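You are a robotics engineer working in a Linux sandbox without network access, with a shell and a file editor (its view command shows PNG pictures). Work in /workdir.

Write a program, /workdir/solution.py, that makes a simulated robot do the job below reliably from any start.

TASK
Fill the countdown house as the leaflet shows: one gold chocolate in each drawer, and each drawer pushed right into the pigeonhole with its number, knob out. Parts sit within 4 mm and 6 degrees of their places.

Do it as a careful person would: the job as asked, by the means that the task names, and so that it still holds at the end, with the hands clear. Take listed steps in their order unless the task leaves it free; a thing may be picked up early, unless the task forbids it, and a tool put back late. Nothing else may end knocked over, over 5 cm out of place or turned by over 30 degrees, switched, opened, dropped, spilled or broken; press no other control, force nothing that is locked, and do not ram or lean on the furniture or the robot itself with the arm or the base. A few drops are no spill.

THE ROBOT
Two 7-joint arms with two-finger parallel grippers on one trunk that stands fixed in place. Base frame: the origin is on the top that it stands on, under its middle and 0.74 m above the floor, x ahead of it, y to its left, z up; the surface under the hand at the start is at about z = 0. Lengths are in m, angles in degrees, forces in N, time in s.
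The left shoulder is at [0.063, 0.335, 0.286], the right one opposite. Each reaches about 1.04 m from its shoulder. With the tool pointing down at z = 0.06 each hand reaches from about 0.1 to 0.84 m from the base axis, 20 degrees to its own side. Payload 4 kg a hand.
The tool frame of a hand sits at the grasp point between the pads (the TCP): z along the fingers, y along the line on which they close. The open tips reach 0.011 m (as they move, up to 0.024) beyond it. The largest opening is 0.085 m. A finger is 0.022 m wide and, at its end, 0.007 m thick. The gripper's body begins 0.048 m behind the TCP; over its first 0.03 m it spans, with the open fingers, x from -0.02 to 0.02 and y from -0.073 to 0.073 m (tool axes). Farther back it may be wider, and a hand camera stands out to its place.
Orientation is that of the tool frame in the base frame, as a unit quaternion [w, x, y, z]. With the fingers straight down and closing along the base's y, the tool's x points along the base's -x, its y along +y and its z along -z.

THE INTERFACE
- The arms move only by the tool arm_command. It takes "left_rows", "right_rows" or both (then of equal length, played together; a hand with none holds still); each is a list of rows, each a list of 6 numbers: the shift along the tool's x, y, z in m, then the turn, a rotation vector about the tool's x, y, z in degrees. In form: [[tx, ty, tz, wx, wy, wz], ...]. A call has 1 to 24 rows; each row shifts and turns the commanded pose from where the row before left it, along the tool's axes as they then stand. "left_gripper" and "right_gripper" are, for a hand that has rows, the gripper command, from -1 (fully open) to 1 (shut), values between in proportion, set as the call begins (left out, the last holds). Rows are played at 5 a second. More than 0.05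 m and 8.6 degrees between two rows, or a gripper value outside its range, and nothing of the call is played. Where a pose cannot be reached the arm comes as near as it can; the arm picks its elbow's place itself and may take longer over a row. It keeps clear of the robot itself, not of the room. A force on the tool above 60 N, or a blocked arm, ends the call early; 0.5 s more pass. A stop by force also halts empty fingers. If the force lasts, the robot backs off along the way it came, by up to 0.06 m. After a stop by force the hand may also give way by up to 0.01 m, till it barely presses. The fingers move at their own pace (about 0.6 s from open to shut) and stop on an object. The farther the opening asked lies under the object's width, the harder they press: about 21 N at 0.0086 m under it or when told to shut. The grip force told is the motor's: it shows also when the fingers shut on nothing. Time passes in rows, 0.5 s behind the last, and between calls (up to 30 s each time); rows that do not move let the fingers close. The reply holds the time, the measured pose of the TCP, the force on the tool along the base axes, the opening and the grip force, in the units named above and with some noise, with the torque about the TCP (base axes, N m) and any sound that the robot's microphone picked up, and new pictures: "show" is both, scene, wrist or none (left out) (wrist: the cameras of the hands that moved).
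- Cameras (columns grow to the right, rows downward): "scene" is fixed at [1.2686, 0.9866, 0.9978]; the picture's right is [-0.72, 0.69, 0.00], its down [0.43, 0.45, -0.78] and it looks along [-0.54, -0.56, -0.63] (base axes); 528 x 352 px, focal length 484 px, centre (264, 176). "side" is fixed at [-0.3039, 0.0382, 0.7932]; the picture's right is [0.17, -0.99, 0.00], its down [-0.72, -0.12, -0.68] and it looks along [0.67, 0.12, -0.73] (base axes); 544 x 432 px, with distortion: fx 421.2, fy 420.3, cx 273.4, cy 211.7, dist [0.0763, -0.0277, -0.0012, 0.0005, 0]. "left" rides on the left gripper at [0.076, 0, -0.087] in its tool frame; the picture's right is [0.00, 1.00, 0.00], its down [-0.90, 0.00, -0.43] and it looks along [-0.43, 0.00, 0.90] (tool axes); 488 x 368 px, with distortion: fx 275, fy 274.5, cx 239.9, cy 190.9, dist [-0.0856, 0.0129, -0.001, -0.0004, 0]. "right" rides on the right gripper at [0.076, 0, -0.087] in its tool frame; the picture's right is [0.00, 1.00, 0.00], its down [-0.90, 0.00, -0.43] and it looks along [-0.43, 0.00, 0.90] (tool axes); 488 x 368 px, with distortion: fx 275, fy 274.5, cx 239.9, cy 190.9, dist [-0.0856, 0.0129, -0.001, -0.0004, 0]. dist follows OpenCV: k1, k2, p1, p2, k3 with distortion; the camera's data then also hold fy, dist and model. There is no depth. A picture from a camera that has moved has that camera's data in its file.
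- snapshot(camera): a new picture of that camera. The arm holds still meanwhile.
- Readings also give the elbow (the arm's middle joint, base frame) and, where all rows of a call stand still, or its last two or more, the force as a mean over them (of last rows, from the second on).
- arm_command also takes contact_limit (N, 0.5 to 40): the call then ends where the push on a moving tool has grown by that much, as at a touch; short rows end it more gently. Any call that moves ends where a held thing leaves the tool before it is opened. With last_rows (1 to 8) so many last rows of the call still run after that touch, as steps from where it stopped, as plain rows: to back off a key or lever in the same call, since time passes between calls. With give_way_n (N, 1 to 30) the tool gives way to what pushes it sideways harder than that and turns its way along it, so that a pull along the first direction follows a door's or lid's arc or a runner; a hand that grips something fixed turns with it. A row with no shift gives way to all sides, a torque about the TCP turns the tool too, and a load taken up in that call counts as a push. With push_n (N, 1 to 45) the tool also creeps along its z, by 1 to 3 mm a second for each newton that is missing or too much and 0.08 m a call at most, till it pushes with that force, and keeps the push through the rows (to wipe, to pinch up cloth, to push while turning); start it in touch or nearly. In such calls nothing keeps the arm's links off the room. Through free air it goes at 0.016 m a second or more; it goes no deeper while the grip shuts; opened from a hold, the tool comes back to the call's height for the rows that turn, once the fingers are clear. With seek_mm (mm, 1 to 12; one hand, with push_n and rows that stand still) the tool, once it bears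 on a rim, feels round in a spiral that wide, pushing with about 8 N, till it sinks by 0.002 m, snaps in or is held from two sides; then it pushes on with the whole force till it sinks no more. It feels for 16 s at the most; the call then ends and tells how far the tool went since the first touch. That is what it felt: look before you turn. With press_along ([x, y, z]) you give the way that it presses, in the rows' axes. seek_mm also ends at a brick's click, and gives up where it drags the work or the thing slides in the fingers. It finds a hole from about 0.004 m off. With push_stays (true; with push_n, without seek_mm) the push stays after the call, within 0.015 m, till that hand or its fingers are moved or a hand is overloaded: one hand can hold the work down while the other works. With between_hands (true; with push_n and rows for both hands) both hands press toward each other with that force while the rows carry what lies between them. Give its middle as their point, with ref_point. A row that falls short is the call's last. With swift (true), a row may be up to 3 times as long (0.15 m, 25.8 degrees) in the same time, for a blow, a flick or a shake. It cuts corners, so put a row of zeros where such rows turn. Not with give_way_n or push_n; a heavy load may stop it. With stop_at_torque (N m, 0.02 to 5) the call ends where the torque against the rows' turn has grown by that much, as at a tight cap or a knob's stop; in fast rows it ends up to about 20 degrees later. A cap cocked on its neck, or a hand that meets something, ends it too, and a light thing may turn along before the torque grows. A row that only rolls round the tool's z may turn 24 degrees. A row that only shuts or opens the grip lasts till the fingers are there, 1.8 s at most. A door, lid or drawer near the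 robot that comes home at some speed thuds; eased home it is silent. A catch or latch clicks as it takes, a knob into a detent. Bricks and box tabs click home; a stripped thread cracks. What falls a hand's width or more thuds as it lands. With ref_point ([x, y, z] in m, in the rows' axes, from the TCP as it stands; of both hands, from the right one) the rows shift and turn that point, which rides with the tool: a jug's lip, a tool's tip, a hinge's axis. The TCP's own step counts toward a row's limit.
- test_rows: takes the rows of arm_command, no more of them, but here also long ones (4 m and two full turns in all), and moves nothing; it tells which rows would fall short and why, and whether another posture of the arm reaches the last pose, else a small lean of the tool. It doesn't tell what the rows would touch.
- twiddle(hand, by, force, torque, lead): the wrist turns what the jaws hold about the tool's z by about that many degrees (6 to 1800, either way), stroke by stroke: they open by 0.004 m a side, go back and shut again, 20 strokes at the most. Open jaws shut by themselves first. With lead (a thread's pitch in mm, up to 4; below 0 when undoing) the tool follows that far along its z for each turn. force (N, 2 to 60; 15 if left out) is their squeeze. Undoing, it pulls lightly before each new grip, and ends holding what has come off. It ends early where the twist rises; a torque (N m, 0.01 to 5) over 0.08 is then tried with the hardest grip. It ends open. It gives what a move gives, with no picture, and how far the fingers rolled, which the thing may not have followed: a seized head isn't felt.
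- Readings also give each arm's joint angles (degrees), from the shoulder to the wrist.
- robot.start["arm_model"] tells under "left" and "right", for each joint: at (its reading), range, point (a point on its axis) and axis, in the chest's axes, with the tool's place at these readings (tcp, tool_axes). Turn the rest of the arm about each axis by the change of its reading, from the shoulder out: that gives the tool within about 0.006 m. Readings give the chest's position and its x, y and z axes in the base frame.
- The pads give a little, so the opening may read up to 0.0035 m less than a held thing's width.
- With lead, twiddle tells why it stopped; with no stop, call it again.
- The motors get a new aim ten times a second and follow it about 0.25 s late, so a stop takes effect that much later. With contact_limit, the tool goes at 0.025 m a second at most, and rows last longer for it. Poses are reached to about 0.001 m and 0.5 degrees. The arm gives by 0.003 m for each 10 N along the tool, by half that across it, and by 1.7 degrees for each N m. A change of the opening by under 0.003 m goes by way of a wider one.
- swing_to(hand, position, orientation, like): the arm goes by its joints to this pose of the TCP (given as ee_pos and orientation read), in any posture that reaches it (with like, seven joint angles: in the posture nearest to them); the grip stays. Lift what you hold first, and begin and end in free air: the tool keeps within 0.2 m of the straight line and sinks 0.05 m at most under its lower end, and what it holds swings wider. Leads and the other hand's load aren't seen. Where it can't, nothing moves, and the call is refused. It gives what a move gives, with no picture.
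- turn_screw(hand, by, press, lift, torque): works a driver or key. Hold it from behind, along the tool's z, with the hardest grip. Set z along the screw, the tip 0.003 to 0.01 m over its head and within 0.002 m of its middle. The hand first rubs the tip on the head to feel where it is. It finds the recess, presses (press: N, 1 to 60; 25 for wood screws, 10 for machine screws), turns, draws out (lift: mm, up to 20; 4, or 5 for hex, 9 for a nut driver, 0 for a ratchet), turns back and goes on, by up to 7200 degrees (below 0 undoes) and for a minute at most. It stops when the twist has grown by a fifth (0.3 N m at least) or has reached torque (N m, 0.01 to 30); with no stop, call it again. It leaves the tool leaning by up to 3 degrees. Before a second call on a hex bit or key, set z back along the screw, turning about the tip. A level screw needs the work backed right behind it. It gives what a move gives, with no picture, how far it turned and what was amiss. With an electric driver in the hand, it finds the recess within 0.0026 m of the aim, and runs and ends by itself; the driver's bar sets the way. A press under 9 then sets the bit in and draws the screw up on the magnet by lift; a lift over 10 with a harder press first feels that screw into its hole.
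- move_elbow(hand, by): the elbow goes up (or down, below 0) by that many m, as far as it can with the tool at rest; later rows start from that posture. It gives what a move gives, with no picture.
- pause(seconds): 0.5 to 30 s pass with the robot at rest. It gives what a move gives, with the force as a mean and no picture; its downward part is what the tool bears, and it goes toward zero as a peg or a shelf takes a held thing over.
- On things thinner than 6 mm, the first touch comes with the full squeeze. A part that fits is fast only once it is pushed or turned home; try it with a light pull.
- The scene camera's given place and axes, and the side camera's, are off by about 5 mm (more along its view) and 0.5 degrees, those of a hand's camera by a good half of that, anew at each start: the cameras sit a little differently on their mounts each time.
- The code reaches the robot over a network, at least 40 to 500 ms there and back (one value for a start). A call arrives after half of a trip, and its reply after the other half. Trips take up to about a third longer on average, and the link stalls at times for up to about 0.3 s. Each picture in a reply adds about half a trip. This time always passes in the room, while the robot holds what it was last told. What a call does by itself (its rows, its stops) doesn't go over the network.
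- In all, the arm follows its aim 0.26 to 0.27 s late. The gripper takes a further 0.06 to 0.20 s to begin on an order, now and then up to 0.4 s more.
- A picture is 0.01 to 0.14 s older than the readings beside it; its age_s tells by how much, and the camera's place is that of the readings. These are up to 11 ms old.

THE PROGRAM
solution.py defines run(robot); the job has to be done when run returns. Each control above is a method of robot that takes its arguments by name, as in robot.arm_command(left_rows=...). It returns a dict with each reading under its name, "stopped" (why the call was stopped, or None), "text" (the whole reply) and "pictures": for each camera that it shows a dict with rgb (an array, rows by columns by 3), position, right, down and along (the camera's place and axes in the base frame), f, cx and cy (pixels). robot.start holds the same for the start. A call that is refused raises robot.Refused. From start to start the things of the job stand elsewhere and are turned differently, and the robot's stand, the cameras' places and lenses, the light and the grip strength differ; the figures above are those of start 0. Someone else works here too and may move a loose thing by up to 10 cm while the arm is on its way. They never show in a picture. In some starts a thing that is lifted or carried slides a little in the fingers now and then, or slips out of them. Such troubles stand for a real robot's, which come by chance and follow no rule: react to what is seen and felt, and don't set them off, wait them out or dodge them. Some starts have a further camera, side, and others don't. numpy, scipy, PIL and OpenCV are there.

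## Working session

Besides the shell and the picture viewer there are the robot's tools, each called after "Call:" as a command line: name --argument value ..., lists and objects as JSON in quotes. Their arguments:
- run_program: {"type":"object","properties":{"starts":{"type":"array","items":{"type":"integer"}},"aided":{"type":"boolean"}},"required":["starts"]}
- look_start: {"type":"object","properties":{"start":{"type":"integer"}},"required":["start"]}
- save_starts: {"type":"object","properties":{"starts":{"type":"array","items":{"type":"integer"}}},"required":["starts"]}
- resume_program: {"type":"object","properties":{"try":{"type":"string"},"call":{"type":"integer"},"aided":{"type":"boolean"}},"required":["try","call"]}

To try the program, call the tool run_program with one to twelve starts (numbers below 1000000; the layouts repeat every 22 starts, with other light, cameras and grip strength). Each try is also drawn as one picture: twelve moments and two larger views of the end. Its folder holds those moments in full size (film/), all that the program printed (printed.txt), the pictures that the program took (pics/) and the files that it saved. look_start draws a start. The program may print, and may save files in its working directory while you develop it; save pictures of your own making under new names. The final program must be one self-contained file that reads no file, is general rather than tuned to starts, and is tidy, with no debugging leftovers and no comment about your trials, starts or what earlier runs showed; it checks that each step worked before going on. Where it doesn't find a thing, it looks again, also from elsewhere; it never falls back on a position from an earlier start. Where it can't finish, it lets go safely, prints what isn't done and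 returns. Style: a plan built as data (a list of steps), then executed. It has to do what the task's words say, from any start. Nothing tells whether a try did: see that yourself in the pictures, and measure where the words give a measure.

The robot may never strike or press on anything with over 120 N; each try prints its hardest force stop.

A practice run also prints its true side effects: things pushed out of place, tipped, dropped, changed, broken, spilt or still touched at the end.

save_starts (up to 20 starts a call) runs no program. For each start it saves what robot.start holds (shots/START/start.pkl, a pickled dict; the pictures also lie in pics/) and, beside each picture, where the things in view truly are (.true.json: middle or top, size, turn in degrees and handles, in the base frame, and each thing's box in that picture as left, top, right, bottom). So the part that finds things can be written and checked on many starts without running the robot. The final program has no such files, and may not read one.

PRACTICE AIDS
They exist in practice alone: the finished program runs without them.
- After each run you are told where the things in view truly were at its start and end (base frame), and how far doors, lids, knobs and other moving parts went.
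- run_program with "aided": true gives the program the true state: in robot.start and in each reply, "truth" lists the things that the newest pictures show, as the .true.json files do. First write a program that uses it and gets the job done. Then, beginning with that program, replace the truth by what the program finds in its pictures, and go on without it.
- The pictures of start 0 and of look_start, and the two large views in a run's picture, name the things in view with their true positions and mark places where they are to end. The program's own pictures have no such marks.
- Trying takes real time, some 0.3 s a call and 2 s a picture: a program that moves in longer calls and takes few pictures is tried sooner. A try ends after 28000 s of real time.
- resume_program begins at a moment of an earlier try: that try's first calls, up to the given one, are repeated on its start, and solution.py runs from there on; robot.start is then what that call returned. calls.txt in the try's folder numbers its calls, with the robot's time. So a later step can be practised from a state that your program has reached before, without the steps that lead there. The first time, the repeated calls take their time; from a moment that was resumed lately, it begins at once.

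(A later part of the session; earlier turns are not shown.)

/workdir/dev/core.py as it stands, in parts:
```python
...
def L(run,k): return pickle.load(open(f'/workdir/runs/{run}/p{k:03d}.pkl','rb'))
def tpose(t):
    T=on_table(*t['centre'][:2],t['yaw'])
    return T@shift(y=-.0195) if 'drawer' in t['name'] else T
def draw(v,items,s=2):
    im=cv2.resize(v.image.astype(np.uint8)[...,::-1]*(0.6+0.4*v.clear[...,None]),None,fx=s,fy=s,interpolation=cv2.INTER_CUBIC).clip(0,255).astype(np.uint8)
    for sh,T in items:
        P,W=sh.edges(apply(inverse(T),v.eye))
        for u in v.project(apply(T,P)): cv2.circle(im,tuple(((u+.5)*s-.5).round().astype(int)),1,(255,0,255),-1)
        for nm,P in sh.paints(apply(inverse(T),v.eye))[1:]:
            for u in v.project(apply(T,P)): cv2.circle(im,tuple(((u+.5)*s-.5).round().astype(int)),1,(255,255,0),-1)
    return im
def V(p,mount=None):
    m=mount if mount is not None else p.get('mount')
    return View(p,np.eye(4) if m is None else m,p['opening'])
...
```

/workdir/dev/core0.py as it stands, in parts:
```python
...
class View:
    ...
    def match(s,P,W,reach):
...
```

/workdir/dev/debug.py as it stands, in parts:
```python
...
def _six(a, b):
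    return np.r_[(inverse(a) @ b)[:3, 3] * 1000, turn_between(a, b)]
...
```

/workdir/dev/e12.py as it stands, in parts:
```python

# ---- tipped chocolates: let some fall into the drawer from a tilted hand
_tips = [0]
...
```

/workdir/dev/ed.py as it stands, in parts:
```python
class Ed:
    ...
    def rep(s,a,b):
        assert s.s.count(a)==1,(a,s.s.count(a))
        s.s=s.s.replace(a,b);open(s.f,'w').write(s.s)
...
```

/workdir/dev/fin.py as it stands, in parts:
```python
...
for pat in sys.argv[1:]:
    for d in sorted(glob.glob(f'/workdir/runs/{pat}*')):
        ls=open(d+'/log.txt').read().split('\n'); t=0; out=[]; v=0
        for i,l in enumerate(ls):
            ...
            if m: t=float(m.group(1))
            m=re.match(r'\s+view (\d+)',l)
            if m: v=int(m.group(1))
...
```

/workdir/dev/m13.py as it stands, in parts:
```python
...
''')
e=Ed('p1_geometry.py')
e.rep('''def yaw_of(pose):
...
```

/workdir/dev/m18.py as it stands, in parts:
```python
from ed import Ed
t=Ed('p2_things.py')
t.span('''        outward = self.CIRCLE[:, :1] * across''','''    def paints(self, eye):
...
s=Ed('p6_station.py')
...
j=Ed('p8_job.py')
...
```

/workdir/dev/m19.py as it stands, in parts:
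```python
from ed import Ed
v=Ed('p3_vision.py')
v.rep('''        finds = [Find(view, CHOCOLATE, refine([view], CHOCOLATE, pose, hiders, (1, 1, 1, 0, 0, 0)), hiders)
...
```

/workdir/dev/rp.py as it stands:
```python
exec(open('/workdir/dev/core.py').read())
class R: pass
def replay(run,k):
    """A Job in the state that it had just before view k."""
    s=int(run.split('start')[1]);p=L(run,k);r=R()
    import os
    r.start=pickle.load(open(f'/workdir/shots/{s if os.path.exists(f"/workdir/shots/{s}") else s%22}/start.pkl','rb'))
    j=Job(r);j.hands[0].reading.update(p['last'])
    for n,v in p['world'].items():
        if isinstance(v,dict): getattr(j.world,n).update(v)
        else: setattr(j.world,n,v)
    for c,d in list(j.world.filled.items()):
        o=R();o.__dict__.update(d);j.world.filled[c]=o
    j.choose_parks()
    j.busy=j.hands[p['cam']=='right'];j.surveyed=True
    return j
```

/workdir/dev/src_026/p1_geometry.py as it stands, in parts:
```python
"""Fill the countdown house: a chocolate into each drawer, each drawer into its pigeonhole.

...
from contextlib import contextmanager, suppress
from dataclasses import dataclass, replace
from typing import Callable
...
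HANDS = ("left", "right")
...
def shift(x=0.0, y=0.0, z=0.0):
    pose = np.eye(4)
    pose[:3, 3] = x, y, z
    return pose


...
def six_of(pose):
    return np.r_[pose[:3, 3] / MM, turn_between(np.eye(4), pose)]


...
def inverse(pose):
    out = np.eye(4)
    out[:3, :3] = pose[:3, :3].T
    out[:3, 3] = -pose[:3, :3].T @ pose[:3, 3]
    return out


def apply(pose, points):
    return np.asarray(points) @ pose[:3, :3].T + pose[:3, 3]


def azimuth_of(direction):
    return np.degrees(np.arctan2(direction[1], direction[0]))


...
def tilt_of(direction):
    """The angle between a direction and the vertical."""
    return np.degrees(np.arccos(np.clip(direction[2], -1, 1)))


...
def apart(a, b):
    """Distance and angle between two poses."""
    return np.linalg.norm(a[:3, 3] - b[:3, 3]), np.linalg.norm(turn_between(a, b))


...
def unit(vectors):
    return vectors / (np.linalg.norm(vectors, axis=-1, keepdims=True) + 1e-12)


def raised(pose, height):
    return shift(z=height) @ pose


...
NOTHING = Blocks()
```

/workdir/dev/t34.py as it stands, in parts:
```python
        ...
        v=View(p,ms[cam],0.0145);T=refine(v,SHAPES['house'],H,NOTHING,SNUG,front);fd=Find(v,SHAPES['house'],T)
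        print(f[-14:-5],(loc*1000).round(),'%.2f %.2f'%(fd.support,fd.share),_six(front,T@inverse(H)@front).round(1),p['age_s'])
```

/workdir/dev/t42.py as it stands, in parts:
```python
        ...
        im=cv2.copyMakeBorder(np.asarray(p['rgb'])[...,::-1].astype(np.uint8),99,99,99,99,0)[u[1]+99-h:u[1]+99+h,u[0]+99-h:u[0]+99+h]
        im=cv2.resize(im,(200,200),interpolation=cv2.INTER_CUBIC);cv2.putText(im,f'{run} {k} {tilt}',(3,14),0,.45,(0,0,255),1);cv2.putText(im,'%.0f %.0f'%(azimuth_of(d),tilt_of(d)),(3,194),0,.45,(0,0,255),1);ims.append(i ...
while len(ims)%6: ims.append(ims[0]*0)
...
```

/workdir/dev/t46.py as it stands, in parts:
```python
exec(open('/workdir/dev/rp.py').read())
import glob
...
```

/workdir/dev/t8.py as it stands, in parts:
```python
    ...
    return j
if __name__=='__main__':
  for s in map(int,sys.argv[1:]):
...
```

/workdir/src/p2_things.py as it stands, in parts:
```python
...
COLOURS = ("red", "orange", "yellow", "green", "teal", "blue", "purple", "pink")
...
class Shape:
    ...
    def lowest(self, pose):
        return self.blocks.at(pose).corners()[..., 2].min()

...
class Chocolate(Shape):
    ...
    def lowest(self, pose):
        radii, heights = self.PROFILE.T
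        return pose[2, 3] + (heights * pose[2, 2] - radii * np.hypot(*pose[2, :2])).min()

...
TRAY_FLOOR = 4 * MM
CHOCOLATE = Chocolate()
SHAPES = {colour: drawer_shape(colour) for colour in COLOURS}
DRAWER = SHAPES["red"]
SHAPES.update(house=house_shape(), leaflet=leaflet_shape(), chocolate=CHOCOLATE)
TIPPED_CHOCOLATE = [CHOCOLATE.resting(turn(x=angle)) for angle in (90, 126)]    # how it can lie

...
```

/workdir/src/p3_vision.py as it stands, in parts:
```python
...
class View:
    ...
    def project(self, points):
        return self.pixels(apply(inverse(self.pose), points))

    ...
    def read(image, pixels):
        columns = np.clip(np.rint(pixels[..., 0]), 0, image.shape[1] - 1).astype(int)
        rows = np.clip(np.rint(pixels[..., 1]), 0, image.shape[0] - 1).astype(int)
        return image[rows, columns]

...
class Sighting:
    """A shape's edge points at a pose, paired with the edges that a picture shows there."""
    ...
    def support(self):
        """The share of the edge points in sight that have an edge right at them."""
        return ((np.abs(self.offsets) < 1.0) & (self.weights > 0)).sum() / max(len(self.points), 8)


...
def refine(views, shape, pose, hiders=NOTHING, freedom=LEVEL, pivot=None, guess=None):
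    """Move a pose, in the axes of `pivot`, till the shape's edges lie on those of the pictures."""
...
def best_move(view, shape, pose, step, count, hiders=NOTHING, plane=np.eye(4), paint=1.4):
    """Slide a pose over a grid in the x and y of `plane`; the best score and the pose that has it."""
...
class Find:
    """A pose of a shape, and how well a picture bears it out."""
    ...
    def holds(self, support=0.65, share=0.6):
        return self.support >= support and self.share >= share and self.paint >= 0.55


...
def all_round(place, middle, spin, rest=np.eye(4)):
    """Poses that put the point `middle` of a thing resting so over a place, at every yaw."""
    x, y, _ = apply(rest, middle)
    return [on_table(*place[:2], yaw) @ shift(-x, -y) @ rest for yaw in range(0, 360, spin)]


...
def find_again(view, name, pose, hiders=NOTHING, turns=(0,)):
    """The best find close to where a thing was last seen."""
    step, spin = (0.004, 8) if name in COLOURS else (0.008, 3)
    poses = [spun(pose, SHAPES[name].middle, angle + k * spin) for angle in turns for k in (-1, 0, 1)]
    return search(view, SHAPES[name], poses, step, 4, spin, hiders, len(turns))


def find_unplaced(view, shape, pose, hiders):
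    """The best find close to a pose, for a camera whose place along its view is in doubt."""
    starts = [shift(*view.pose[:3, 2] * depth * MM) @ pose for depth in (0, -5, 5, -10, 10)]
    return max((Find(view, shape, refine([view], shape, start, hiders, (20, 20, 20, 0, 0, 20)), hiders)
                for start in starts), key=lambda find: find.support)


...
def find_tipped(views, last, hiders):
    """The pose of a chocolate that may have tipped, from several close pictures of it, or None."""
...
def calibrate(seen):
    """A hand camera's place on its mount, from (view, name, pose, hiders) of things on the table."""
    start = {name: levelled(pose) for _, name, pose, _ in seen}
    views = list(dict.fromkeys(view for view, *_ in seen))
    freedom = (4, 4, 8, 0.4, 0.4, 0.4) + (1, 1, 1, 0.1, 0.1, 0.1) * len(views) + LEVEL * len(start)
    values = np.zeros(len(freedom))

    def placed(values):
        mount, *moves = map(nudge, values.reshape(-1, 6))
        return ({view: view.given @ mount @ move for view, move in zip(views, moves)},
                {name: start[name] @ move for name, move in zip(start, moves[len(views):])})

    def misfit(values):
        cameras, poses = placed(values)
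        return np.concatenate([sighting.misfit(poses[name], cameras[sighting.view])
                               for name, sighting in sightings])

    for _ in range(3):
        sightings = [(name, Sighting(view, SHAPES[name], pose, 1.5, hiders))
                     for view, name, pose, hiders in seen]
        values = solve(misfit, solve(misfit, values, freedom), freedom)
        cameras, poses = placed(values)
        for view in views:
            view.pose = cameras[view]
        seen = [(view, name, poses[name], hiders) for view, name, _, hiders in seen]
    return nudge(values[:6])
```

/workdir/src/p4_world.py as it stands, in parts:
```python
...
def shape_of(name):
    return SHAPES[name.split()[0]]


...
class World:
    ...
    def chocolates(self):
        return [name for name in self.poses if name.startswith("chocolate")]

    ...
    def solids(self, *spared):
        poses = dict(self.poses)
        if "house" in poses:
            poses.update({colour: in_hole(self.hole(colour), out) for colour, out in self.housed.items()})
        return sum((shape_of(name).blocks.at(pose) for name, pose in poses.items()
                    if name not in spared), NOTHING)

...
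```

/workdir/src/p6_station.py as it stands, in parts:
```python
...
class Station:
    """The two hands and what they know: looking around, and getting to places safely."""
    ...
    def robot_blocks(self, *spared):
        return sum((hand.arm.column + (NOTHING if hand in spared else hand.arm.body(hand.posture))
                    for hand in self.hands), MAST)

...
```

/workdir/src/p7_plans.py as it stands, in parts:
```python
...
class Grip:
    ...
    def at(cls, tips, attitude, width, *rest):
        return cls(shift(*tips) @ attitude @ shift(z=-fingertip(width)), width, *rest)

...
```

```bash
cd /workdir/dev; export OMP_NUM_THREADS=1; cat > t47.py <<'EOF'
exec(open('/workdir/dev/rp.py').read())
import re,glob
def cases(pat):
    for d in sorted(glob.glob(f'/workdir/runs/{pat}*')):
        run=d.split('/')[-1];vs=[]
        for l in open(d+'/log.txt'):
            m=re.match(r'\s+view (\d+)',l)
            if m: vs.append(int(m.group(1)))
            if l.startswith('examined chocolate'):
                w=l.split();n=int(w[3]);name='chocolate '+w[2]
                tr=re.findall(r'\(\[([-\d., ]+)\], (\d+)\)',l);est=re.findall(r'array\(\[([^\]]+)\]',l)
                yield run,vs[-n:],name,(np.array(eval(tr[0][0])),int(tr[0][1])) if tr else None,np.array(eval(est[0]))/1000 if est else None
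if __name__=='__main__':
  ims=[]
  for run,ks,name,tr,est in cases('028'):
    if not ('105' in run or '109' in run): continue
    views=[V(L(run,k)) for k in ks];j=replay(run,ks[-1]);hid=j.world.solids(*j.world.chocolates())
    last=j.world.poses.get(name,shift(*est[:2]));P=find_tipped(views,last,hid);c=tr[0] if tr else est
    for k,v in zip(ks,views):
        im=draw(v,[(CHOCOLATE,P)],3);u=((v.project(np.array(c))+.5)*3).round().astype(int);cv2.drawMarker(im,tuple(u),(255,0,0),0,8)
        im=cv2.copyMakeBorder(im,200,200,200,200,0)[u[1]+125:u[1]+275,u[0]+125:u[0]+275].copy();d=unit(v.eye-c)
        cv2.putText(im,f'{run[-3:]} {k} {L(run,k)["cam"][0]} {tr and tr[1]} {tilt_of(P[:3,2]):.0f}',(2,12),0,.42,(0,0,255),1);cv2.putText(im,'%.0f %.0f'%(azimuth_of(d),tilt_of(d)),(3,146),0,.42,(0,0,255),1);ims.append(im)
    print(run,ks,six_of(L(run,ks[0])['mount']))
  while len(ims)%9: ims.append(ims[0]*0)
  cv2.imwrite('a.png',np.vstack([np.hstack(ims[i:i+9]) for i in range(0,len(ims),9)]))
EOF
python t47.py
```

```text
028_start105 [23, 24, 25] [ 4.42 -1.69 -1.06  0.07  0.42  0.32]
028_start105 [30, 31, 32] [ 4.42 -1.69 -1.06  0.07  0.42  0.32]
028_start105 [36, 37, 38] [ 4.42 -1.69 -1.06  0.07  0.42  0.32]
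028_start105 [44, 45, 46] [ 4.42 -1.69 -1.06  0.07  0.42  0.32]
028_start105 [52, 53, 54] [ 4.42 -1.69 -1.06  0.07  0.42  0.32]
028_start105 [60, 61, 62] [ 4.42 -1.69 -1.06  0.07  0.42  0.32]
028_start105 [67, 68, 69] [ 4.42 -1.69 -1.06  0.07  0.42  0.32]
028_start105 [72, 73, 74] [ 4.42 -1.69 -1.06  0.07  0.42  0.32]
028_start109 [23, 24, 25] [ 3.01 -0.5  -1.46  0.12  0.    0.22]
028_start109 [30, 31, 32] [ 3.01 -0.5  -1.46  0.12  0.    0.22]
028_start109 [33, 34, 35] [ 3.01 -0.5  -1.46  0.12  0.    0.22]
```

View /workdir/dev/a.png

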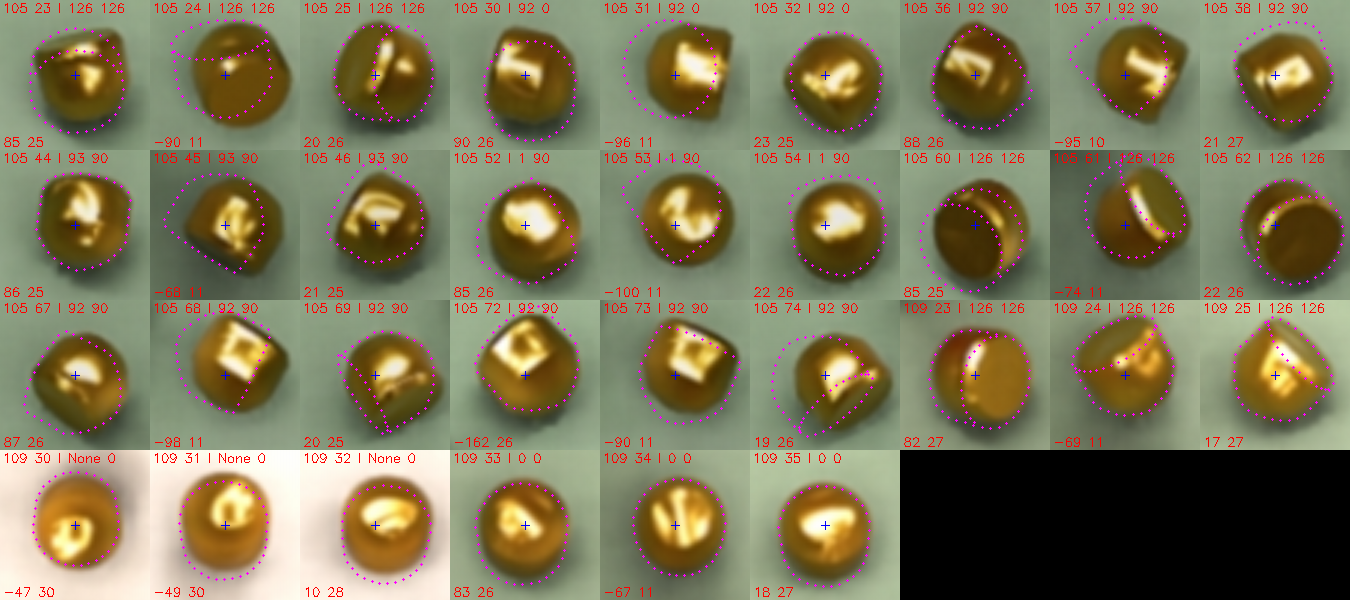

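```bash
cd /workdir/dev; export OMP_NUM_THREADS=1; cat > t48.py <<'EOF'
"""mount found by the program against the picture-axis offsets of true things"""
exec(open('/workdir/dev/rp.py').read())
import glob
for pat in sys.argv[1:]:
  for d in sorted(glob.glob(f'/workdir/runs/{pat}*')):
    run=d.split('/')[-1];E={'left':[],'right':[]};M={}
    fs=sorted(glob.glob(d+'/p*.pkl'))
    for f in fs[:60]:
        p=pickle.load(open(f,'rb'))
        if p['mount'] is None or not p['truth']: continue
        M[p['cam']]=p['mount']
    for f in fs[:60]:
        p=pickle.load(open(f,'rb'))
        if p['cam'] not in M or not p['truth'] or len(E[p['cam']])>25: continue
        v=V(p,M[p['cam']]);n=0
        for t in p['truth']:
            c=t['name'].split()[0]
            if 'drawer' in t['name'] and abs(t['centre'][2]-.021)<.002 and not t.get('tilt'):
                T=tpose(t);q=apply(inverse(v.pose),T[:3,3])
                if q[2]>.42 or n>1 or Sighting(v,SHAPES[c],T,1.5).share<.9: continue
                F=find_again(v,c,T);n+=1
                if F.support>.8:
                    e=apply(inverse(v.pose),apply(F.pose,DRAWER.middle));g=apply(inverse(v.pose),apply(T,DRAWER.middle))
                    E[p['cam']].append(np.r_[(e[:2]/e[2]-g[:2]/g[2])*g[2]*1000,g[2]])
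    for h in M:
        A=np.array(E[h]).reshape(-1,3);near=A[:,2]<.27
        print(run,h[0],six_of(M[h]),'near',near.sum(),A[near,:2].mean(0) if near.any() else '','far',(~near).sum(),A[~near,:2].mean(0) if (~near).any() else '',flush=True)
EOF
python t48.py 028 027_start105 026_start105 025 > o1.txt 2>&1 & python t48.py 024 026_start10[679] 022 > o2.txt 2>&1; wait; cat o1.txt o2.txt
```

```text
028_start102 r [ 0.04 -3.45 -6.58 -0.12  0.04 -0.2 ] near 19 [-0.15 -1.25] far 7 [-0.1  -0.09]
028_start102 l [ 1.53 -3.32 -0.1  -0.16  0.11  0.25] near 3 [ 0.62 -0.65] far 4 [ 0.17 -0.48]
028_start103 r [ 1.97 -3.43  2.81  0.03 -0.13  0.21] near 9 [ 0.24 -0.37] far 7 [ 1.44 -0.31]
028_start103 l [ 4.44  0.65  2.95 -0.02  0.06 -1.35] near 12 [0.78 1.08] far 3 [-0.17 -1.64]
028_start105 r [ 1.78 -1.71  4.04 -0.34  0.11 -0.08] near 11 [0.61 0.2 ] far 11 [0.2  0.01]
028_start105 l [ 4.42 -1.69 -1.06  0.07  0.42  0.32] near 19 [ 2.66 -0.47] far 7 [ 2.04 -0.68]
028_start109 r [-2.18 -1.56  4.89 -0.02  0.33  0.15] near 12 [ 0.29 -0.2 ] far 6 [0.15 0.01]
028_start109 l [ 3.01 -0.5  -1.46  0.12  0.    0.22] near 12 [ 0.01 -1.34] far 13 [-0.32 -0.27]
027_start105 r [ 1.53 -1.65  4.12 -0.34  0.12 -0.05] near 11 [-0.56  0.23] far 12 [0.15 0.18]
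027_start105 l [ 1.46 -1.58  1.04  0.12  0.51  0.24] near 2 [-0.21 -0.14] far 6 [-0.25  0.  ]
026_start105 r [ 1.47 -1.76  4.11 -0.36  0.13 -0.07] near 12 [ 0.24 -0.  ] far 14 [-0.02 -0.24]
026_start105 l [ 4.19 -2.15 -0.76 -0.01  0.47  0.26] near 18 [3.14 0.34] far 6 [ 1.99 -0.2 ]
024_start101 r [ 1.16 -1.32  1.08 -0.18 -0.05 -0.02] near 22 [ 0.76 -0.75] far 4 [-0.3  -0.04]
024_start101 l [-1.34  0.65  8.55 -0.07 -0.01 -0.02] near 8 [-0.17  1.1 ] far 6 [-1.15  0.54]
024_start102 r [ 0.11 -3.2  -6.34 -0.07  0.04 -0.23] near 21 [ 0.19 -1.53] far 5 [-0.14 -0.41]
024_start102 l [ 2.17 -3.38 -0.82 -0.1   0.08  0.4 ] near 9 [ 0.13 -0.63] far 4 [ 0.73 -1.27]
024_start103 r [ 2.1  -3.22  2.91  0.09 -0.13  0.24] near 21 [-0.18  0.23] far 5 [ 1.52 -0.37]
024_start103 l [ 3.83  0.38  3.39 -0.03 -0.28  0.14] near 10 [0.51 0.49] far 4 [-0.12 -0.22]
024_start104 r [ 2.4  -0.65  5.58  0.05 -0.06 -0.33] near 7 [-0.09  0.4 ] far 1 [-1.07 -0.01]
024_start104 l [ 0.02 -0.82  4.43 -0.26  0.18 -0.07] near 19 [-0.14 -0.07] far 7 [-0.05  0.03]
026_start106 r [ 2.6  -2.89 -5.78  0.11  0.3  -0.3 ] near 7 [ 1.04 -1.1 ] far 19 [ 1.58 -1.11]
026_start106 l [ 0.3  -1.69  0.77 -0.13 -0.04  0.08] near 21 [0.13 0.32] far 6 [-0.03  0.05]
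026_start107 r [-0.47 -0.9   3.21  0.01  0.13  0.19] near 12 [ 0.36 -0.2 ] far 14 [ 0.11 -0.63]
026_start107 l [ -3.72  -2.14 -11.72   0.28  -0.15   0.22] near 5 [-1.04 -1.6 ] far 4 [-1.44 -2.52]
026_start109 r [-2.01 -1.52  5.02 -0.01  0.31  0.13] near 12 [ 0.43 -0.16] far 15 [ 0.21 -0.06]
026_start109 l [ 3.14 -0.45 -1.35  0.13 -0.03  0.22] near 10 [ 0.34 -0.81] far 5 [ 0.38 -0.48]
022_start12 r [ 3.55  0.68  6.45 -0.27 -0.05  0.11] near 6 [1.13 0.76] far 21 [0.56 0.39]
022_start12 l [-3.46 -0.14 -0.56 -0.01  0.32  0.  ] near 2 [0.02 0.35] far 6 [-0.07  0.15]
022_start14 r [ 0.66 -2.15 -3.91 -0.45 -0.1  -0.22] near 17 [-0.33  0.05] far 9 [-0.71  0.11]
022_start14 l [-0.95  0.95  3.03  0.15  0.09 -0.07] near 10 [ 0.01 -0.47] far 4 [ 0.7  -0.41]
022_start15 r [ 3.19  0.24  0.01 -0.22 -0.13 -0.2 ] near 16 [ 0.18 -0.6 ] far 10 [-0.94  1.75]
022_start15 l [ 0.71  0.34 -5.41 -0.42 -0.03  0.32] near 7 [ 0.14 -0.4 ] far 8 [-0.07 -0.02]
022_start17 r [ 0.2  -4.99  2.79 -0.28  0.2  -0.05] near 14 [ 0.11 -1.17] far 12 [0.01 0.18]
022_start17 l [-0.4   3.58  6.91 -0.16 -0.06  0.22] near 4 [-0.18  1.41] far 7 [-0.04  1.39]
022_start18 r [-2.88 -1.75  1.84  0.1   0.19 -0.03] near 8 [ 0.02 -0.38] far 18 [0.26 0.48]
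022_start18 l [ 0.55 -0.59  0.6  -0.25  0.24  0.17] near 19 [-0.13 -0.  ] far 6 [-0.05 -0.09]
022_start20 r [-0.27 -1.37  1.71 -0.29 -0.24 -0.08] near 11 [-0.25  0.8 ] far 16 [-0.2  -1.17]
022_start20 l [ 2.69  1.21 -0.74 -0.09  0.23  0.33] near 4 [ 0.91 -0.11] far 5 [0.92 0.74]
```

```bash
cd /workdir/dev; export OMP_NUM_THREADS=1; cat > t49.py <<'EOF'
exec(open('/workdir/dev/rp.py').read())
def collect(run,side):
    """(stage, view number, view, name, pose, hiders) as Station.sightings would give them"""
    out=[];k=0;stage=0
    while True:
        p=L(run,k);k+=1
        if p['cam']!=side:
            if out: break
            continue
        if p['mount'] is not None and stage==0: stage=1;m1=p['mount']
        if stage==1 and (p['mount'] is None or not np.allclose(p['mount'],m1)): break
        v=V(p);j=replay(run,k);w=j.world;known=p['world']['poses'];j.hands[0].reading.update(p['last'])
        v.hiders=j.robot_blocks(j.hands[side=='right']);T={t['name'].split()[0].replace('countdown','house'):t for t in p['truth']}
        for name,pose in {**known,**w.poses}.items():
            hiders=v.hiders+w.solids(name)
            if name in COLOURS+('house',) and Find(v,SHAPES[name],pose,hiders).share>.5:
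                f=find_unplaced(v,SHAPES[name],find_again(v,name,pose,hiders).pose,hiders)
                if f.holds(.65,.5): out.append((stage,k-1,v,name,f.pose,hiders,f,T.get(name)))
    return out
if __name__=='__main__':
  for run,side in (('028_start105','left'),('027_start105','left'),('028_start103','left')):
    O=collect(run,side);print(run)
    for st,k,v,name,P,h,f,t in O: print('  ',st,k,name,'%.2f %.2f'%(f.support,f.share),t and _six(tpose(t)@shift(z=0),P),t and t['centre'])
    print(six_of(calibrate([o[2:6] for o in O if o[0]==0])),six_of(calibrate([o[2:6] for o in O])))
EOF
python t49.py
```

```text
028_start105
   0 6 orange 0.94 1.00 [-4.77 -1.62  5.2   0.    0.    0.15] [0.632, -0.137, 0.021]
   0 6 teal 0.91 0.99 [-4.42 -5.26  0.93  0.    0.   -0.46] [0.483, -0.006, 0.021]
   0 6 house 0.89 0.88 [-3.97 -3.45  2.72  0.    0.   -0.36] [0.265, -0.183, 0.109]
   0 6 yellow 1.00 1.00 [-5.18 -2.9   1.7   0.    0.    0.41] [0.4, -0.124, 0.021]
   0 6 blue 0.91 1.00 [-3.5  -4.96  3.02  0.    0.   -0.2 ] [0.533, -0.23, 0.021]
   0 7 orange 0.94 0.87 [-2.    6.38  0.51  0.    0.    0.07] [0.632, -0.137, 0.021]
   0 7 teal 0.83 1.00 [-5.19  2.37 -2.2   0.    0.   -0.72] [0.483, -0.006, 0.021]
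   0 7 purple 0.91 0.64 [27.11 39.43  0.85  0.    0.   92.22] [0.679, -0.201, 0.021]
   0 7 house 0.87 0.95 [-0.79  3.4   1.81  0.    0.   -0.58] [0.265, -0.183, 0.109]
   0 7 red 0.87 0.81 [-1.61  7.82  0.7   0.    0.    0.23] [0.596, -0.303, 0.021]
   0 7 yellow 0.91 1.00 [-1.74  4.85  0.31  0.    0.    0.45] [0.4, -0.124, 0.021]
   0 7 blue 0.99 1.00 [-8.04  1.91 -2.46  0.    0.   -0.26] [0.533, -0.23, 0.021]
   0 8 orange 0.99 0.82 [ 6.11  2.62 -1.17  0.    0.   -0.06] [0.632, -0.137, 0.021]
   0 8 teal 1.00 0.71 [ 3.66  3.99  0.83  0.    0.   -0.75] [0.483, -0.006, 0.021]
   0 8 house 0.87 0.96 [ 5.47  0.91  0.24  0.    0.   -0.2 ] [0.265, -0.183, 0.109]
   0 8 yellow 1.00 1.00 [ 5.74  0.89 -0.11  0.    0.    0.21] [0.4, -0.124, 0.021]
   0 8 blue 0.90 1.00 [ 2.5   4.53 -2.6   0.    0.   -0.49] [0.533, -0.23, 0.021]
   0 9 teal 0.90 1.00 [ 2.49 -5.27 -0.03  0.    0.   -1.89] [0.483, -0.006, 0.021]
   0 9 house 0.86 0.72 [ 2.46 -5.88  1.69  0.    0.   -0.12] [0.265, -0.183, 0.109]
   0 9 yellow 0.97 1.00 [ 1.87 -6.16 -0.43  0.    0.    0.43] [0.4, -0.124, 0.021]
   1 10 teal 1.00 1.00 [ 0.27 -0.49 -1.43  0.    0.   -0.93] [0.483, -0.006, 0.021]
   1 10 yellow 1.00 0.91 [ 1.28 -0.88 -0.78  0.    0.    0.25] [0.4, -0.124, 0.021]
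   1 11 orange 1.00 0.64 [ 0.17  0.38 -0.06  0.    0.   -0.5 ] [0.632, -0.137, 0.021]
   1 11 teal 0.96 1.00 [-0.13 -0.79 -1.3   0.    0.   -0.95] [0.483, -0.006, 0.021]
   1 11 yellow 1.00 0.55 [ 1.09 -1.67  0.49  0.    0.    0.34] [0.4, -0.124, 0.021]
[ 1.57 -1.55  1.06  0.12  0.5   0.23] [ 4.42 -1.69 -1.06  0.07  0.42  0.32]
027_start105
   0 6 orange 0.89 1.00 [-4.81 -1.49  5.18  0.    0.   -0.18] [0.632, -0.137, 0.021]
   0 6 teal 0.85 1.00 [-4.65 -6.83 -4.13  0.    0.   -0.46] [0.483, -0.006, 0.021]
   0 6 house 0.90 0.88 [-3.94 -3.39  2.61  0.    0.   -0.35] [0.265, -0.183, 0.109]
   0 6 yellow 1.00 1.00 [-5.5  -2.82  0.86  0.    0.    0.22] [0.4, -0.124, 0.021]
   0 6 blue 0.88 1.00 [-3.45 -4.96  3.07  0.    0.   -0.24] [0.533, -0.23, 0.021]
   0 7 orange 0.95 0.65 [ 3.65  8.26  6.66  0.    0.   -0.03] [0.632, -0.137, 0.021]
   0 7 teal 0.83 1.00 [-5.06  2.98 -1.52  0.    0.   -0.88] [0.483, -0.006, 0.021]
   0 7 house 0.86 0.96 [-0.61  3.87  1.68  0.    0.   -0.57] [0.265, -0.183, 0.109]
   0 7 red 0.90 0.71 [-3.4   8.43 -0.83  0.    0.   -0.66] [0.596, -0.303, 0.021]
   0 7 yellow 0.94 1.00 [-1.44  5.1   0.31  0.    0.    0.73] [0.4, -0.124, 0.021]
   0 7 blue 0.98 1.00 [-8.6   1.93 -3.18  0.    0.   -0.36] [0.533, -0.23, 0.021]
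   0 8 orange 0.98 0.71 [ 7.31  3.07  0.36  0.    0.   -0.24] [0.632, -0.137, 0.021]
   0 8 teal 1.00 0.66 [ 3.62  3.9   0.62  0.    0.   -0.8 ] [0.483, -0.006, 0.021]
   0 8 house 0.86 0.97 [ 5.34  0.88 -0.01  0.    0.   -0.14] [0.265, -0.183, 0.109]
   0 8 yellow 1.00 1.00 [6.05 0.96 0.42 0.   0.   0.67] [0.4, -0.124, 0.021]
   0 8 blue 0.90 1.00 [ 2.48  4.39 -2.81  0.    0.   -0.43] [0.533, -0.23, 0.021]
   0 9 teal 0.92 1.00 [ 3.27 -4.2   2.61  0.    0.   -1.2 ] [0.483, -0.006, 0.021]
   0 9 house 0.85 0.70 [ 2.32 -5.94  1.74  0.    0.   -0.06] [0.265, -0.183, 0.109]
   0 9 yellow 0.94 1.00 [ 1.86 -6.06  0.16  0.    0.    0.27] [0.4, -0.124, 0.021]
   1 10 teal 1.00 1.00 [ 0.32 -0.53 -1.58  0.    0.   -0.8 ] [0.483, -0.006, 0.021]
   1 10 yellow 1.00 0.93 [ 1.37 -0.9  -0.72  0.    0.    0.41] [0.4, -0.124, 0.021]
   1 11 orange 1.00 0.67 [ 0.25  0.47  0.07  0.    0.   -0.57] [0.632, -0.137, 0.021]
   1 11 teal 0.99 1.00 [-0.06 -0.78 -1.3   0.    0.   -0.93] [0.483, -0.006, 0.021]
   1 11 yellow 1.00 0.56 [ 1.18 -1.59  0.44  0.    0.    0.31] [0.4, -0.124, 0.021]
[ 1.46 -1.58  1.04  0.12  0.51  0.24] [ 4.18 -2.01 -0.88  0.    0.45  0.29]
028_start103
   0 6 house 0.93 0.89 [-2.34  0.23  4.4   0.    0.    0.23] [0.212, -0.129, 0.109]
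   0 6 yellow 0.99 1.00 [-1.3  -1.4   2.31  0.    0.   -0.16] [0.459, -0.164, 0.021]
   0 6 teal 0.87 0.73 [-24.87  32.99   5.87   0.     0.   -88.66] [0.489, -0.005, 0.021]
   0 6 blue 0.96 0.75 [-1.41 -1.22  2.2   0.    0.    1.19] [0.496, -0.262, 0.021]
   0 7 house 0.88 0.91 [0.86 1.64 2.99 0.   0.   0.43] [0.212, -0.129, 0.109]
   0 7 yellow 0.99 1.00 [ 0.78  1.57  3.12  0.    0.   -0.38] [0.459, -0.164, 0.021]
   0 7 teal 0.96 0.61 [-24.83  31.36  -3.84   0.     0.   -88.83] [0.489, -0.005, 0.021]
   0 8 house 0.82 0.96 [ 1.48 -1.14  1.57  0.    0.    0.46] [0.212, -0.129, 0.109]
   0 8 yellow 1.00 1.00 [ 4.18 -0.15  4.71  0.    0.   -0.36] [0.459, -0.164, 0.021]
   0 8 teal 0.84 0.86 [-20.4   34.91   7.43   0.     0.   -89.23] [0.489, -0.005, 0.021]
   0 8 blue 0.90 1.00 [ 4.01 -0.35  4.46  0.    0.    1.01] [0.496, -0.262, 0.021]
   0 9 house 0.90 0.90 [-1.03 -3.37  3.53  0.    0.    0.31] [0.212, -0.129, 0.109]
   1 10 teal 1.00 1.00 [ 0.68  0.17 -1.03  0.    0.    0.84] [0.489, -0.005, 0.021]
   1 11 teal 0.97 1.00 [ 0.85  0.34 -0.87  0.    0.    0.45] [0.489, -0.005, 0.021]
[ 3.12  0.1   3.46 -0.06 -0.16 -0.02] [ 4.44  0.65  2.95 -0.02  0.06 -1.35]
```

```bash
cd /workdir/dev; export OMP_NUM_THREADS=1; cat > m20.py <<'EOF'
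from ed import Ed
v=Ed('p3_vision.py')
v.rep('''    views = list(dict.fromkeys(view for view, *_ in seen))
''','''    copies = {view: copy(view) for view, *_ in seen}
    views = list(copies.values())
    seen = [(copies[view], name, pose, hiders) for view, name, pose, hiders in seen
            if np.less(apart(pose, start[name]), (0.025, 8)).all()]
''')
g=Ed('p1_geometry.py')
g.rep('''from dataclasses''','''from copy import copy
from dataclasses''')
t=Ed('p2_things.py')
t.rep('''for angle in (90, 126)]    # how it can lie''','''for angle in (58, 92, 126, 180)]   # how it can lie''')
EOF
PYTHONPATH=. python m20.py; cat > t50.py <<'EOF'
exec(open('t49.py').read().split("if __name__")[0])
import glob
def score(run,side,mounts):
    E=[[] for _ in mounts]
    for f in sorted(glob.glob(f'/workdir/runs/{run}/p*.pkl'))[10:120]:
        p=pickle.load(open(f,'rb'))
        if p['cam']!=side or not p['truth'] or len(E[0])>25: continue
        v=V(p,mounts[-1]);n=0
        for t in p['truth']:
            c=t['name'].split()[0]
            if 'drawer' in t['name'] and abs(t['centre'][2]-.021)<.002 and not t.get('tilt'):
                T=tpose(t);q=apply(inverse(v.pose),T[:3,3])
                if q[2]>.27 or n>1 or Sighting(v,SHAPES[c],T,1.5).share<.9: continue
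                F=find_again(v,c,T);n+=1
                if F.support>.8:
                    e=apply(inverse(v.pose),apply(F.pose,DRAWER.middle))
                    for i,m in enumerate(mounts):
                        g=apply(inverse(v.given@m),apply(T,DRAWER.middle));E[i].append((e[:2]/e[2]-g[:2]/g[2])*g[2]*1000)
    return [np.sqrt((np.array(e)**2).sum(1).mean()) if e else np.nan for e in E],len(E[0])
for pat in sys.argv[1:]:
  for d in sorted(glob.glob(f'/workdir/runs/{pat}*')):
    run=d.split('/')[-1]
    for side in HANDS:
        O=collect(run,side);old=next(p['mount'] for p in (L(run,k) for k in range(O[-1][1]+1,400)) if p['cam']==side) if any(pickle.load(open(f,'rb'))['cam']==side for f in sorted(glob.glob(d+'/p*.pkl'))[O[-1][1]+1:120]) else None
        if old is None: continue
        a=calibrate([o[2:6] for o in O if o[0]==0]);b=calibrate([o[2:6] for o in O]);s,n=score(run,side,[old,a,b])
        print(run,side[0],'old',six_of(old),'new',six_of(b),'rms old/first/new',np.array(s),n,flush=True)
EOF
python t50.py 028 024_start10[14] > o1.txt 2>&1 & python t50.py 026_start10[67] 022_start1[2457] > o2.txt 2>&1; wait; cat o1.txt o2.txt
```

```text
028_start102 r old [ 0.04 -3.45 -6.58 -0.12  0.04 -0.2 ] new [ 0.18 -2.39 -5.59 -0.05  0.04 -0.27] rms old/first/new [1.86 1.4  1.32] 27
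028_start103 l old [ 4.44  0.65  2.95 -0.02  0.06 -1.35] new [ 3.11  0.29  3.24 -0.03 -0.15 -0.02] rms old/first/new [2.67 0.89 0.88] 13
028_start103 r old [ 1.97 -3.43  2.81  0.03 -0.13  0.21] new [ 2.14 -3.11  3.29  0.05 -0.17  0.01] rms old/first/new [1.24 1.25 1.31] 20
028_start105 l old [ 4.42 -1.69 -1.06  0.07  0.42  0.32] new [ 1.52 -1.59  0.92  0.12  0.55  0.05] rms old/first/new [2.74 0.79 0.74] 26
028_start105 r old [ 1.78 -1.71  4.04 -0.34  0.11 -0.08] new [ 1.17 -1.95  4.   -0.37  0.17 -0.03] rms old/first/new [1.63 1.54 1.52] 10
028_start109 l old [ 3.01 -0.5  -1.46  0.12  0.    0.22] new [ 1.95 -0.54 -0.4   0.1   0.14  0.12] rms old/first/new [1.95 1.66 1.45] 14
028_start109 r old [-2.18 -1.56  4.89 -0.02  0.33  0.15] new [-2.02 -1.54  5.14 -0.01  0.32  0.13] rms old/first/new [1.22 1.31 1.17] 8
024_start101 l old [-1.34  0.65  8.55 -0.07 -0.01 -0.02] new [-1.28 -0.33  8.45 -0.14  0.11 -0.19] rms old/first/new [1.21 0.78 0.79] 12
024_start101 r old [ 1.16 -1.32  1.08 -0.18 -0.05 -0.02] new [ 1.16 -1.29  1.12 -0.17 -0.05 -0.02] rms old/first/new [1.38 1.37 1.37] 26
024_start104 l old [ 0.02 -0.82  4.43 -0.26  0.18 -0.07] new [ 0.09 -0.85  4.47 -0.24  0.17 -0.08] rms old/first/new [0.69 0.72 0.7 ] 26
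024_start104 r old [ 2.4  -0.65  5.58  0.05 -0.06 -0.33] new [ 2.41 -0.65  5.55  0.05 -0.06 -0.33] rms old/first/new [1.39 1.46 1.39] 7
026_start106 l old [ 0.3  -1.69  0.77 -0.13 -0.04  0.08] new [ 0.31 -1.65  0.76 -0.13 -0.04  0.09] rms old/first/new [0.8  0.83 0.81] 26
026_start106 r old [ 2.6  -2.89 -5.78  0.11  0.3  -0.3 ] new [ 1.4  -2.39 -3.46  0.02  0.26 -0.12] rms old/first/new [2.06 1.38 1.3 ] 19
026_start107 l old [ -3.72  -2.14 -11.72   0.28  -0.15   0.22] new [-2.62 -2.29 -9.53  0.01 -0.05 -0.01] rms old/first/new [2.39 0.8  0.82] 11
026_start107 r old [-0.47 -0.9   3.21  0.01  0.13  0.19] new [-0.44 -0.97  3.18 -0.01  0.12  0.2 ] rms old/first/new [1.38 1.51 1.36] 26
022_start12 l old [-3.46 -0.14 -0.56 -0.01  0.32  0.  ] new [-3.28  0.12 -0.46  0.04  0.29  0.  ] rms old/first/new [0.84 0.9  0.86] 4
022_start12 r old [ 3.55  0.68  6.45 -0.27 -0.05  0.11] new [ 2.36  0.55  6.4  -0.13  0.02 -0.08] rms old/first/new [1.69 0.99 1.  ] 26
022_start14 l old [-0.95  0.95  3.03  0.15  0.09 -0.07] new [-0.93  0.41  2.84  0.05  0.08 -0.08] rms old/first/new [1.04 1.45 1.13] 12
022_start14 r old [ 0.66 -2.15 -3.91 -0.45 -0.1  -0.22] new [ 0.77 -1.84 -3.75 -0.39 -0.12 -0.23] rms old/first/new [1.46 1.57 1.45] 26
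022_start15 l old [ 0.71  0.34 -5.41 -0.42 -0.03  0.32] new [ 0.69  0.54 -5.29 -0.36 -0.03  0.3 ] rms old/first/new [0.6  0.79 0.58] 9
022_start15 r old [ 3.19  0.24  0.01 -0.22 -0.13 -0.2 ] new [ 2.73 -0.35 -0.4  -0.33 -0.05 -0.16] rms old/first/new [1.3  1.53 1.47] 26
022_start17 l old [-0.4   3.58  6.91 -0.16 -0.06  0.22] new [ 0.01  1.54  5.48 -0.28 -0.12  0.11] rms old/first/new [1.82 0.66 0.64] 15
022_start17 r old [ 0.2  -4.99  2.79 -0.28  0.2  -0.05] new [ 0.16 -4.59  3.15 -0.24  0.18  0.  ] rms old/first/new [1.26 1.2  1.09] 26
```

```bash
cd /workdir/dev; export OMP_NUM_THREADS=1; cat > t51.py <<'EOF'
exec(open('t49.py').read().split("if __name__")[0])
exec(open('t47.py').read().split("if __name__")[0].split('\n',1)[1])
M={};out=[]
for run,ks,name,tr,est in cases('028'):
    ps=[L(run,k) for k in ks]
    for p in ps:
        if (run,p['cam']) not in M: M[run,p['cam']]=calibrate([o[2:6] for o in collect(run,p['cam'])])
        p['mount']=M[run,p['cam']];p.pop('last')
    w=ps[-1].pop('world');[p.pop('world',0) for p in ps]
    last=w['poses'].get(name,shift(*est[:2]));poses={n:P for n,P in w['poses'].items() if 'choc' not in n}
    out.append((run,ks,ps,poses,last,tr or (np.array([.182,.209,.015]),0)))
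pickle.dump(out,open('exam.pkl','wb'));print(len(out))
EOF
python t51.py; cat > t52.py <<'EOF'
exec(open('/workdir/dev/rp.py').read())
C=pickle.load(open('exam.pkl','rb'))[int(sys.argv[1])::2]
def fit(views,last,hiders):
    place, floor = apply(last, CHOCOLATE.middle), TRAY_FLOOR * (CHOCOLATE.lowest(last) > TRAY_FLOOR / 2)
    poses = [shift(*place[:2])] + [pose for rest in TIPPED_CHOCOLATE for pose in all_round(place, CHOCOLATE.middle, 24, rest)[:1 if rest[2,2]<-.99 else 99]]
    out=[]
    for pose in poses:
        singles=[best_move(view, CHOCOLATE, raised(pose, floor), 0.002, 5, hiders)[1] for view in views]
        pose = np.median(singles, axis=0)
        for _ in range(2): pose = refine(views, CHOCOLATE, pose, hiders, (20, 20, 3, 0, 0, 20), shift(*apply(pose, CHOCOLATE.middle)))
        row=[]
        for mode in range(2):
            if mode==0: P=[refine([view], CHOCOLATE, pose, hiders, (.5, .5, .5, 0, 0, 0)) for view in views]
            else: P=[refine([view], CHOCOLATE, best_move(view,CHOCOLATE,pose,.0007,3,hiders,paint=0)[1], hiders, (1,1,1, 0, 0, 0)) for view in views]
            S=[Sighting(v,CHOCOLATE,p,1.5,hiders) for v,p in zip(views,P)]
            row+=[np.mean([s.support() for s in S]),np.mean([(np.exp(-(s.offsets/.7)**2)*(s.weights>0)).sum()/max(len(s.points),8) for s in S]),np.mean([(np.exp(-(s.offsets/.7)**2)*s.weights).sum()/max(len(s.points),8) for s in S])]
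        out.append((pose,row))
    return out
for run,ks,ps,poses,last,(c,tilt) in C:
    views=[V(p) for p in ps];hid=sum((shape_of(n).blocks.at(P) for n,P in poses.items()),NOTHING)
    t=time.process_time();O=fit(views,last,hid);S=np.array([r for _,r in O]);T=np.array([round(tilt_of(P[:3,2])) for P,_ in O]);right=np.abs(T-tilt)<5
    b=S.argmax(0)
    print(run[-3:],ks[0],'%3d'%tilt,T[b],'lead',S[right].max(0)-S[~right].max(0),'best %.2f'%S[:,3].max(),[round(azimuth_of(O[i][0][:3,2])) for i in b[[0,4]]],((apply(O[b[4]][0],(0,0,.0105))-c)*1000).round(),'%.0fs'%(time.process_time()-t),flush=True)
EOF
python t52.py 0 > o1.txt 2>&1 & python t52.py 1 > o2.txt 2>&1; wait; cat o1.txt o2.txt | sort
```

```text
24
102 24  58 [58 58 58 58 58 58] lead [0.14 0.16 0.17 0.12 0.13 0.13] best 0.94 [-58, -58] [-0. -2.  1.] 4s
102 31 126 [126 126 126 126 126 126] lead [0.13 0.03 0.04 0.11 0.03 0.04] best 0.94 [-51, -51] [-1. -1.  0.] 4s
102 38  92 [92 92 92 92 92 92] lead [0.08 0.09 0.08 0.07 0.08 0.08] best 0.89 [-47, -46] [-1. -1. -1.] 4s
102 45   0 [0 0 0 0 0 0] lead [0.02 0.03 0.07 0.03 0.03 0.07] best 1.00 [0, 0] [-1. -1.  1.] 4s
102 55  92 [58 92 92 92 58 92] lead [-0.03  0.02  0.03  0.   -0.01  0.01] best 0.89 [-44, -43] [ 0. -1.  1.] 4s
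102 62   0 [0 0 0 0 0 0] lead [0.03 0.03 0.07 0.03 0.04 0.07] best 1.00 [0, 0] [-1. -1.  1.] 4s
103 23  58 [58 58 58 58 58 58] lead [0.13 0.21 0.25 0.15 0.21 0.25] best 0.98 [-28, -28] [ 1. -0.  0.] 4s
103 30 180 [0 0 0 0 0 0] lead [-0.08 -0.08 -0.1  -0.1  -0.07 -0.1 ] best 0.96 [0, 0] [0. 1. 6.] 4s
103 38   0 [0 0 0 0 0 0] lead [0.14 0.15 0.16 0.14 0.15 0.16] best 1.00 [0, 0] [-0.  1.  0.] 4s
103 43   0 [0 0 0 0 0 0] lead [0.11 0.21 0.22 0.11 0.21 0.23] best 1.00 [0, 0] [-0.  1. -0.] 4s
103 51 180 [  0 180 180   0   0   0] lead [-0.02  0.09  0.05 -0.09 -0.03 -0.08] best 0.98 [0, 0] [0. 2. 3.] 4s
103 58  93 [92 58 92 92 58 92] lead [ 0.07 -0.02  0.02  0.07 -0.    0.03] best 0.93 [141, 122] [-0.  1.  0.] 4s
103 65   0 [0 0 0 0 0 0] lead [0.08 0.09 0.14 0.08 0.09 0.14] best 1.00 [0, 0] [-0.  0.  0.] 4s
105 23 126 [126  58  58 126  58  58] lead [ 0.09 -0.01 -0.02  0.05 -0.01 -0.02] best 0.83 [97, 98] [0. 2. 1.] 4s
105 30  92 [92 92 92 92 58 92] lead [ 0.08  0.01  0.04  0.05 -0.01  0.03] best 0.91 [157, 142] [-0.  2.  0.] 4s
105 36  92 [92 92 92 92 92 92] lead [0.1  0.08 0.1  0.1  0.07 0.09] best 0.89 [141, 141] [-0.  2. -1.] 4s
105 44  93 [92 92 92 92 92 92] lead [0.17 0.17 0.15 0.2  0.19 0.17] best 0.93 [78, 78] [ 1.  1. -1.] 4s
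105 52   1 [0 0 0 0 0 0] lead [0.07 0.09 0.12 0.07 0.11 0.13] best 0.97 [0, 0] [ 1.  1. -0.] 4s
105 60 126 [ 58 126 126  58 126 126] lead [-0.04  0.02  0.03 -0.03  0.02  0.02] best 0.81 [55, -145] [-1. -0. -3.] 4s
105 67  92 [92 92 92 92 92 92] lead [0.06 0.02 0.03 0.11 0.06 0.07] best 0.87 [-135, -138] [-1.  0. -1.] 4s
105 72  92 [92 92 92 92 92 92] lead [0.13 0.08 0.08 0.16 0.1  0.09] best 0.92 [-126, -126] [-0. -0. -1.] 4s
109 23 126 [126  58  58 126 126  58] lead [ 0.04 -0.01 -0.01  0.04  0.   -0.  ] best 0.78 [-43, -43] [ 1. -1. -1.] 4s
109 30   0 [0 0 0 0 0 0] lead [0.12 0.17 0.18 0.12 0.18 0.2 ] best 1.00 [0, 0] [ 1.  0. -0.] 4s
109 33   0 [0 0 0 0 0 0] lead [0.02 0.03 0.04 0.03 0.02 0.02] best 0.99 [0, 0] [ 1. -0.  1.] 4s
```

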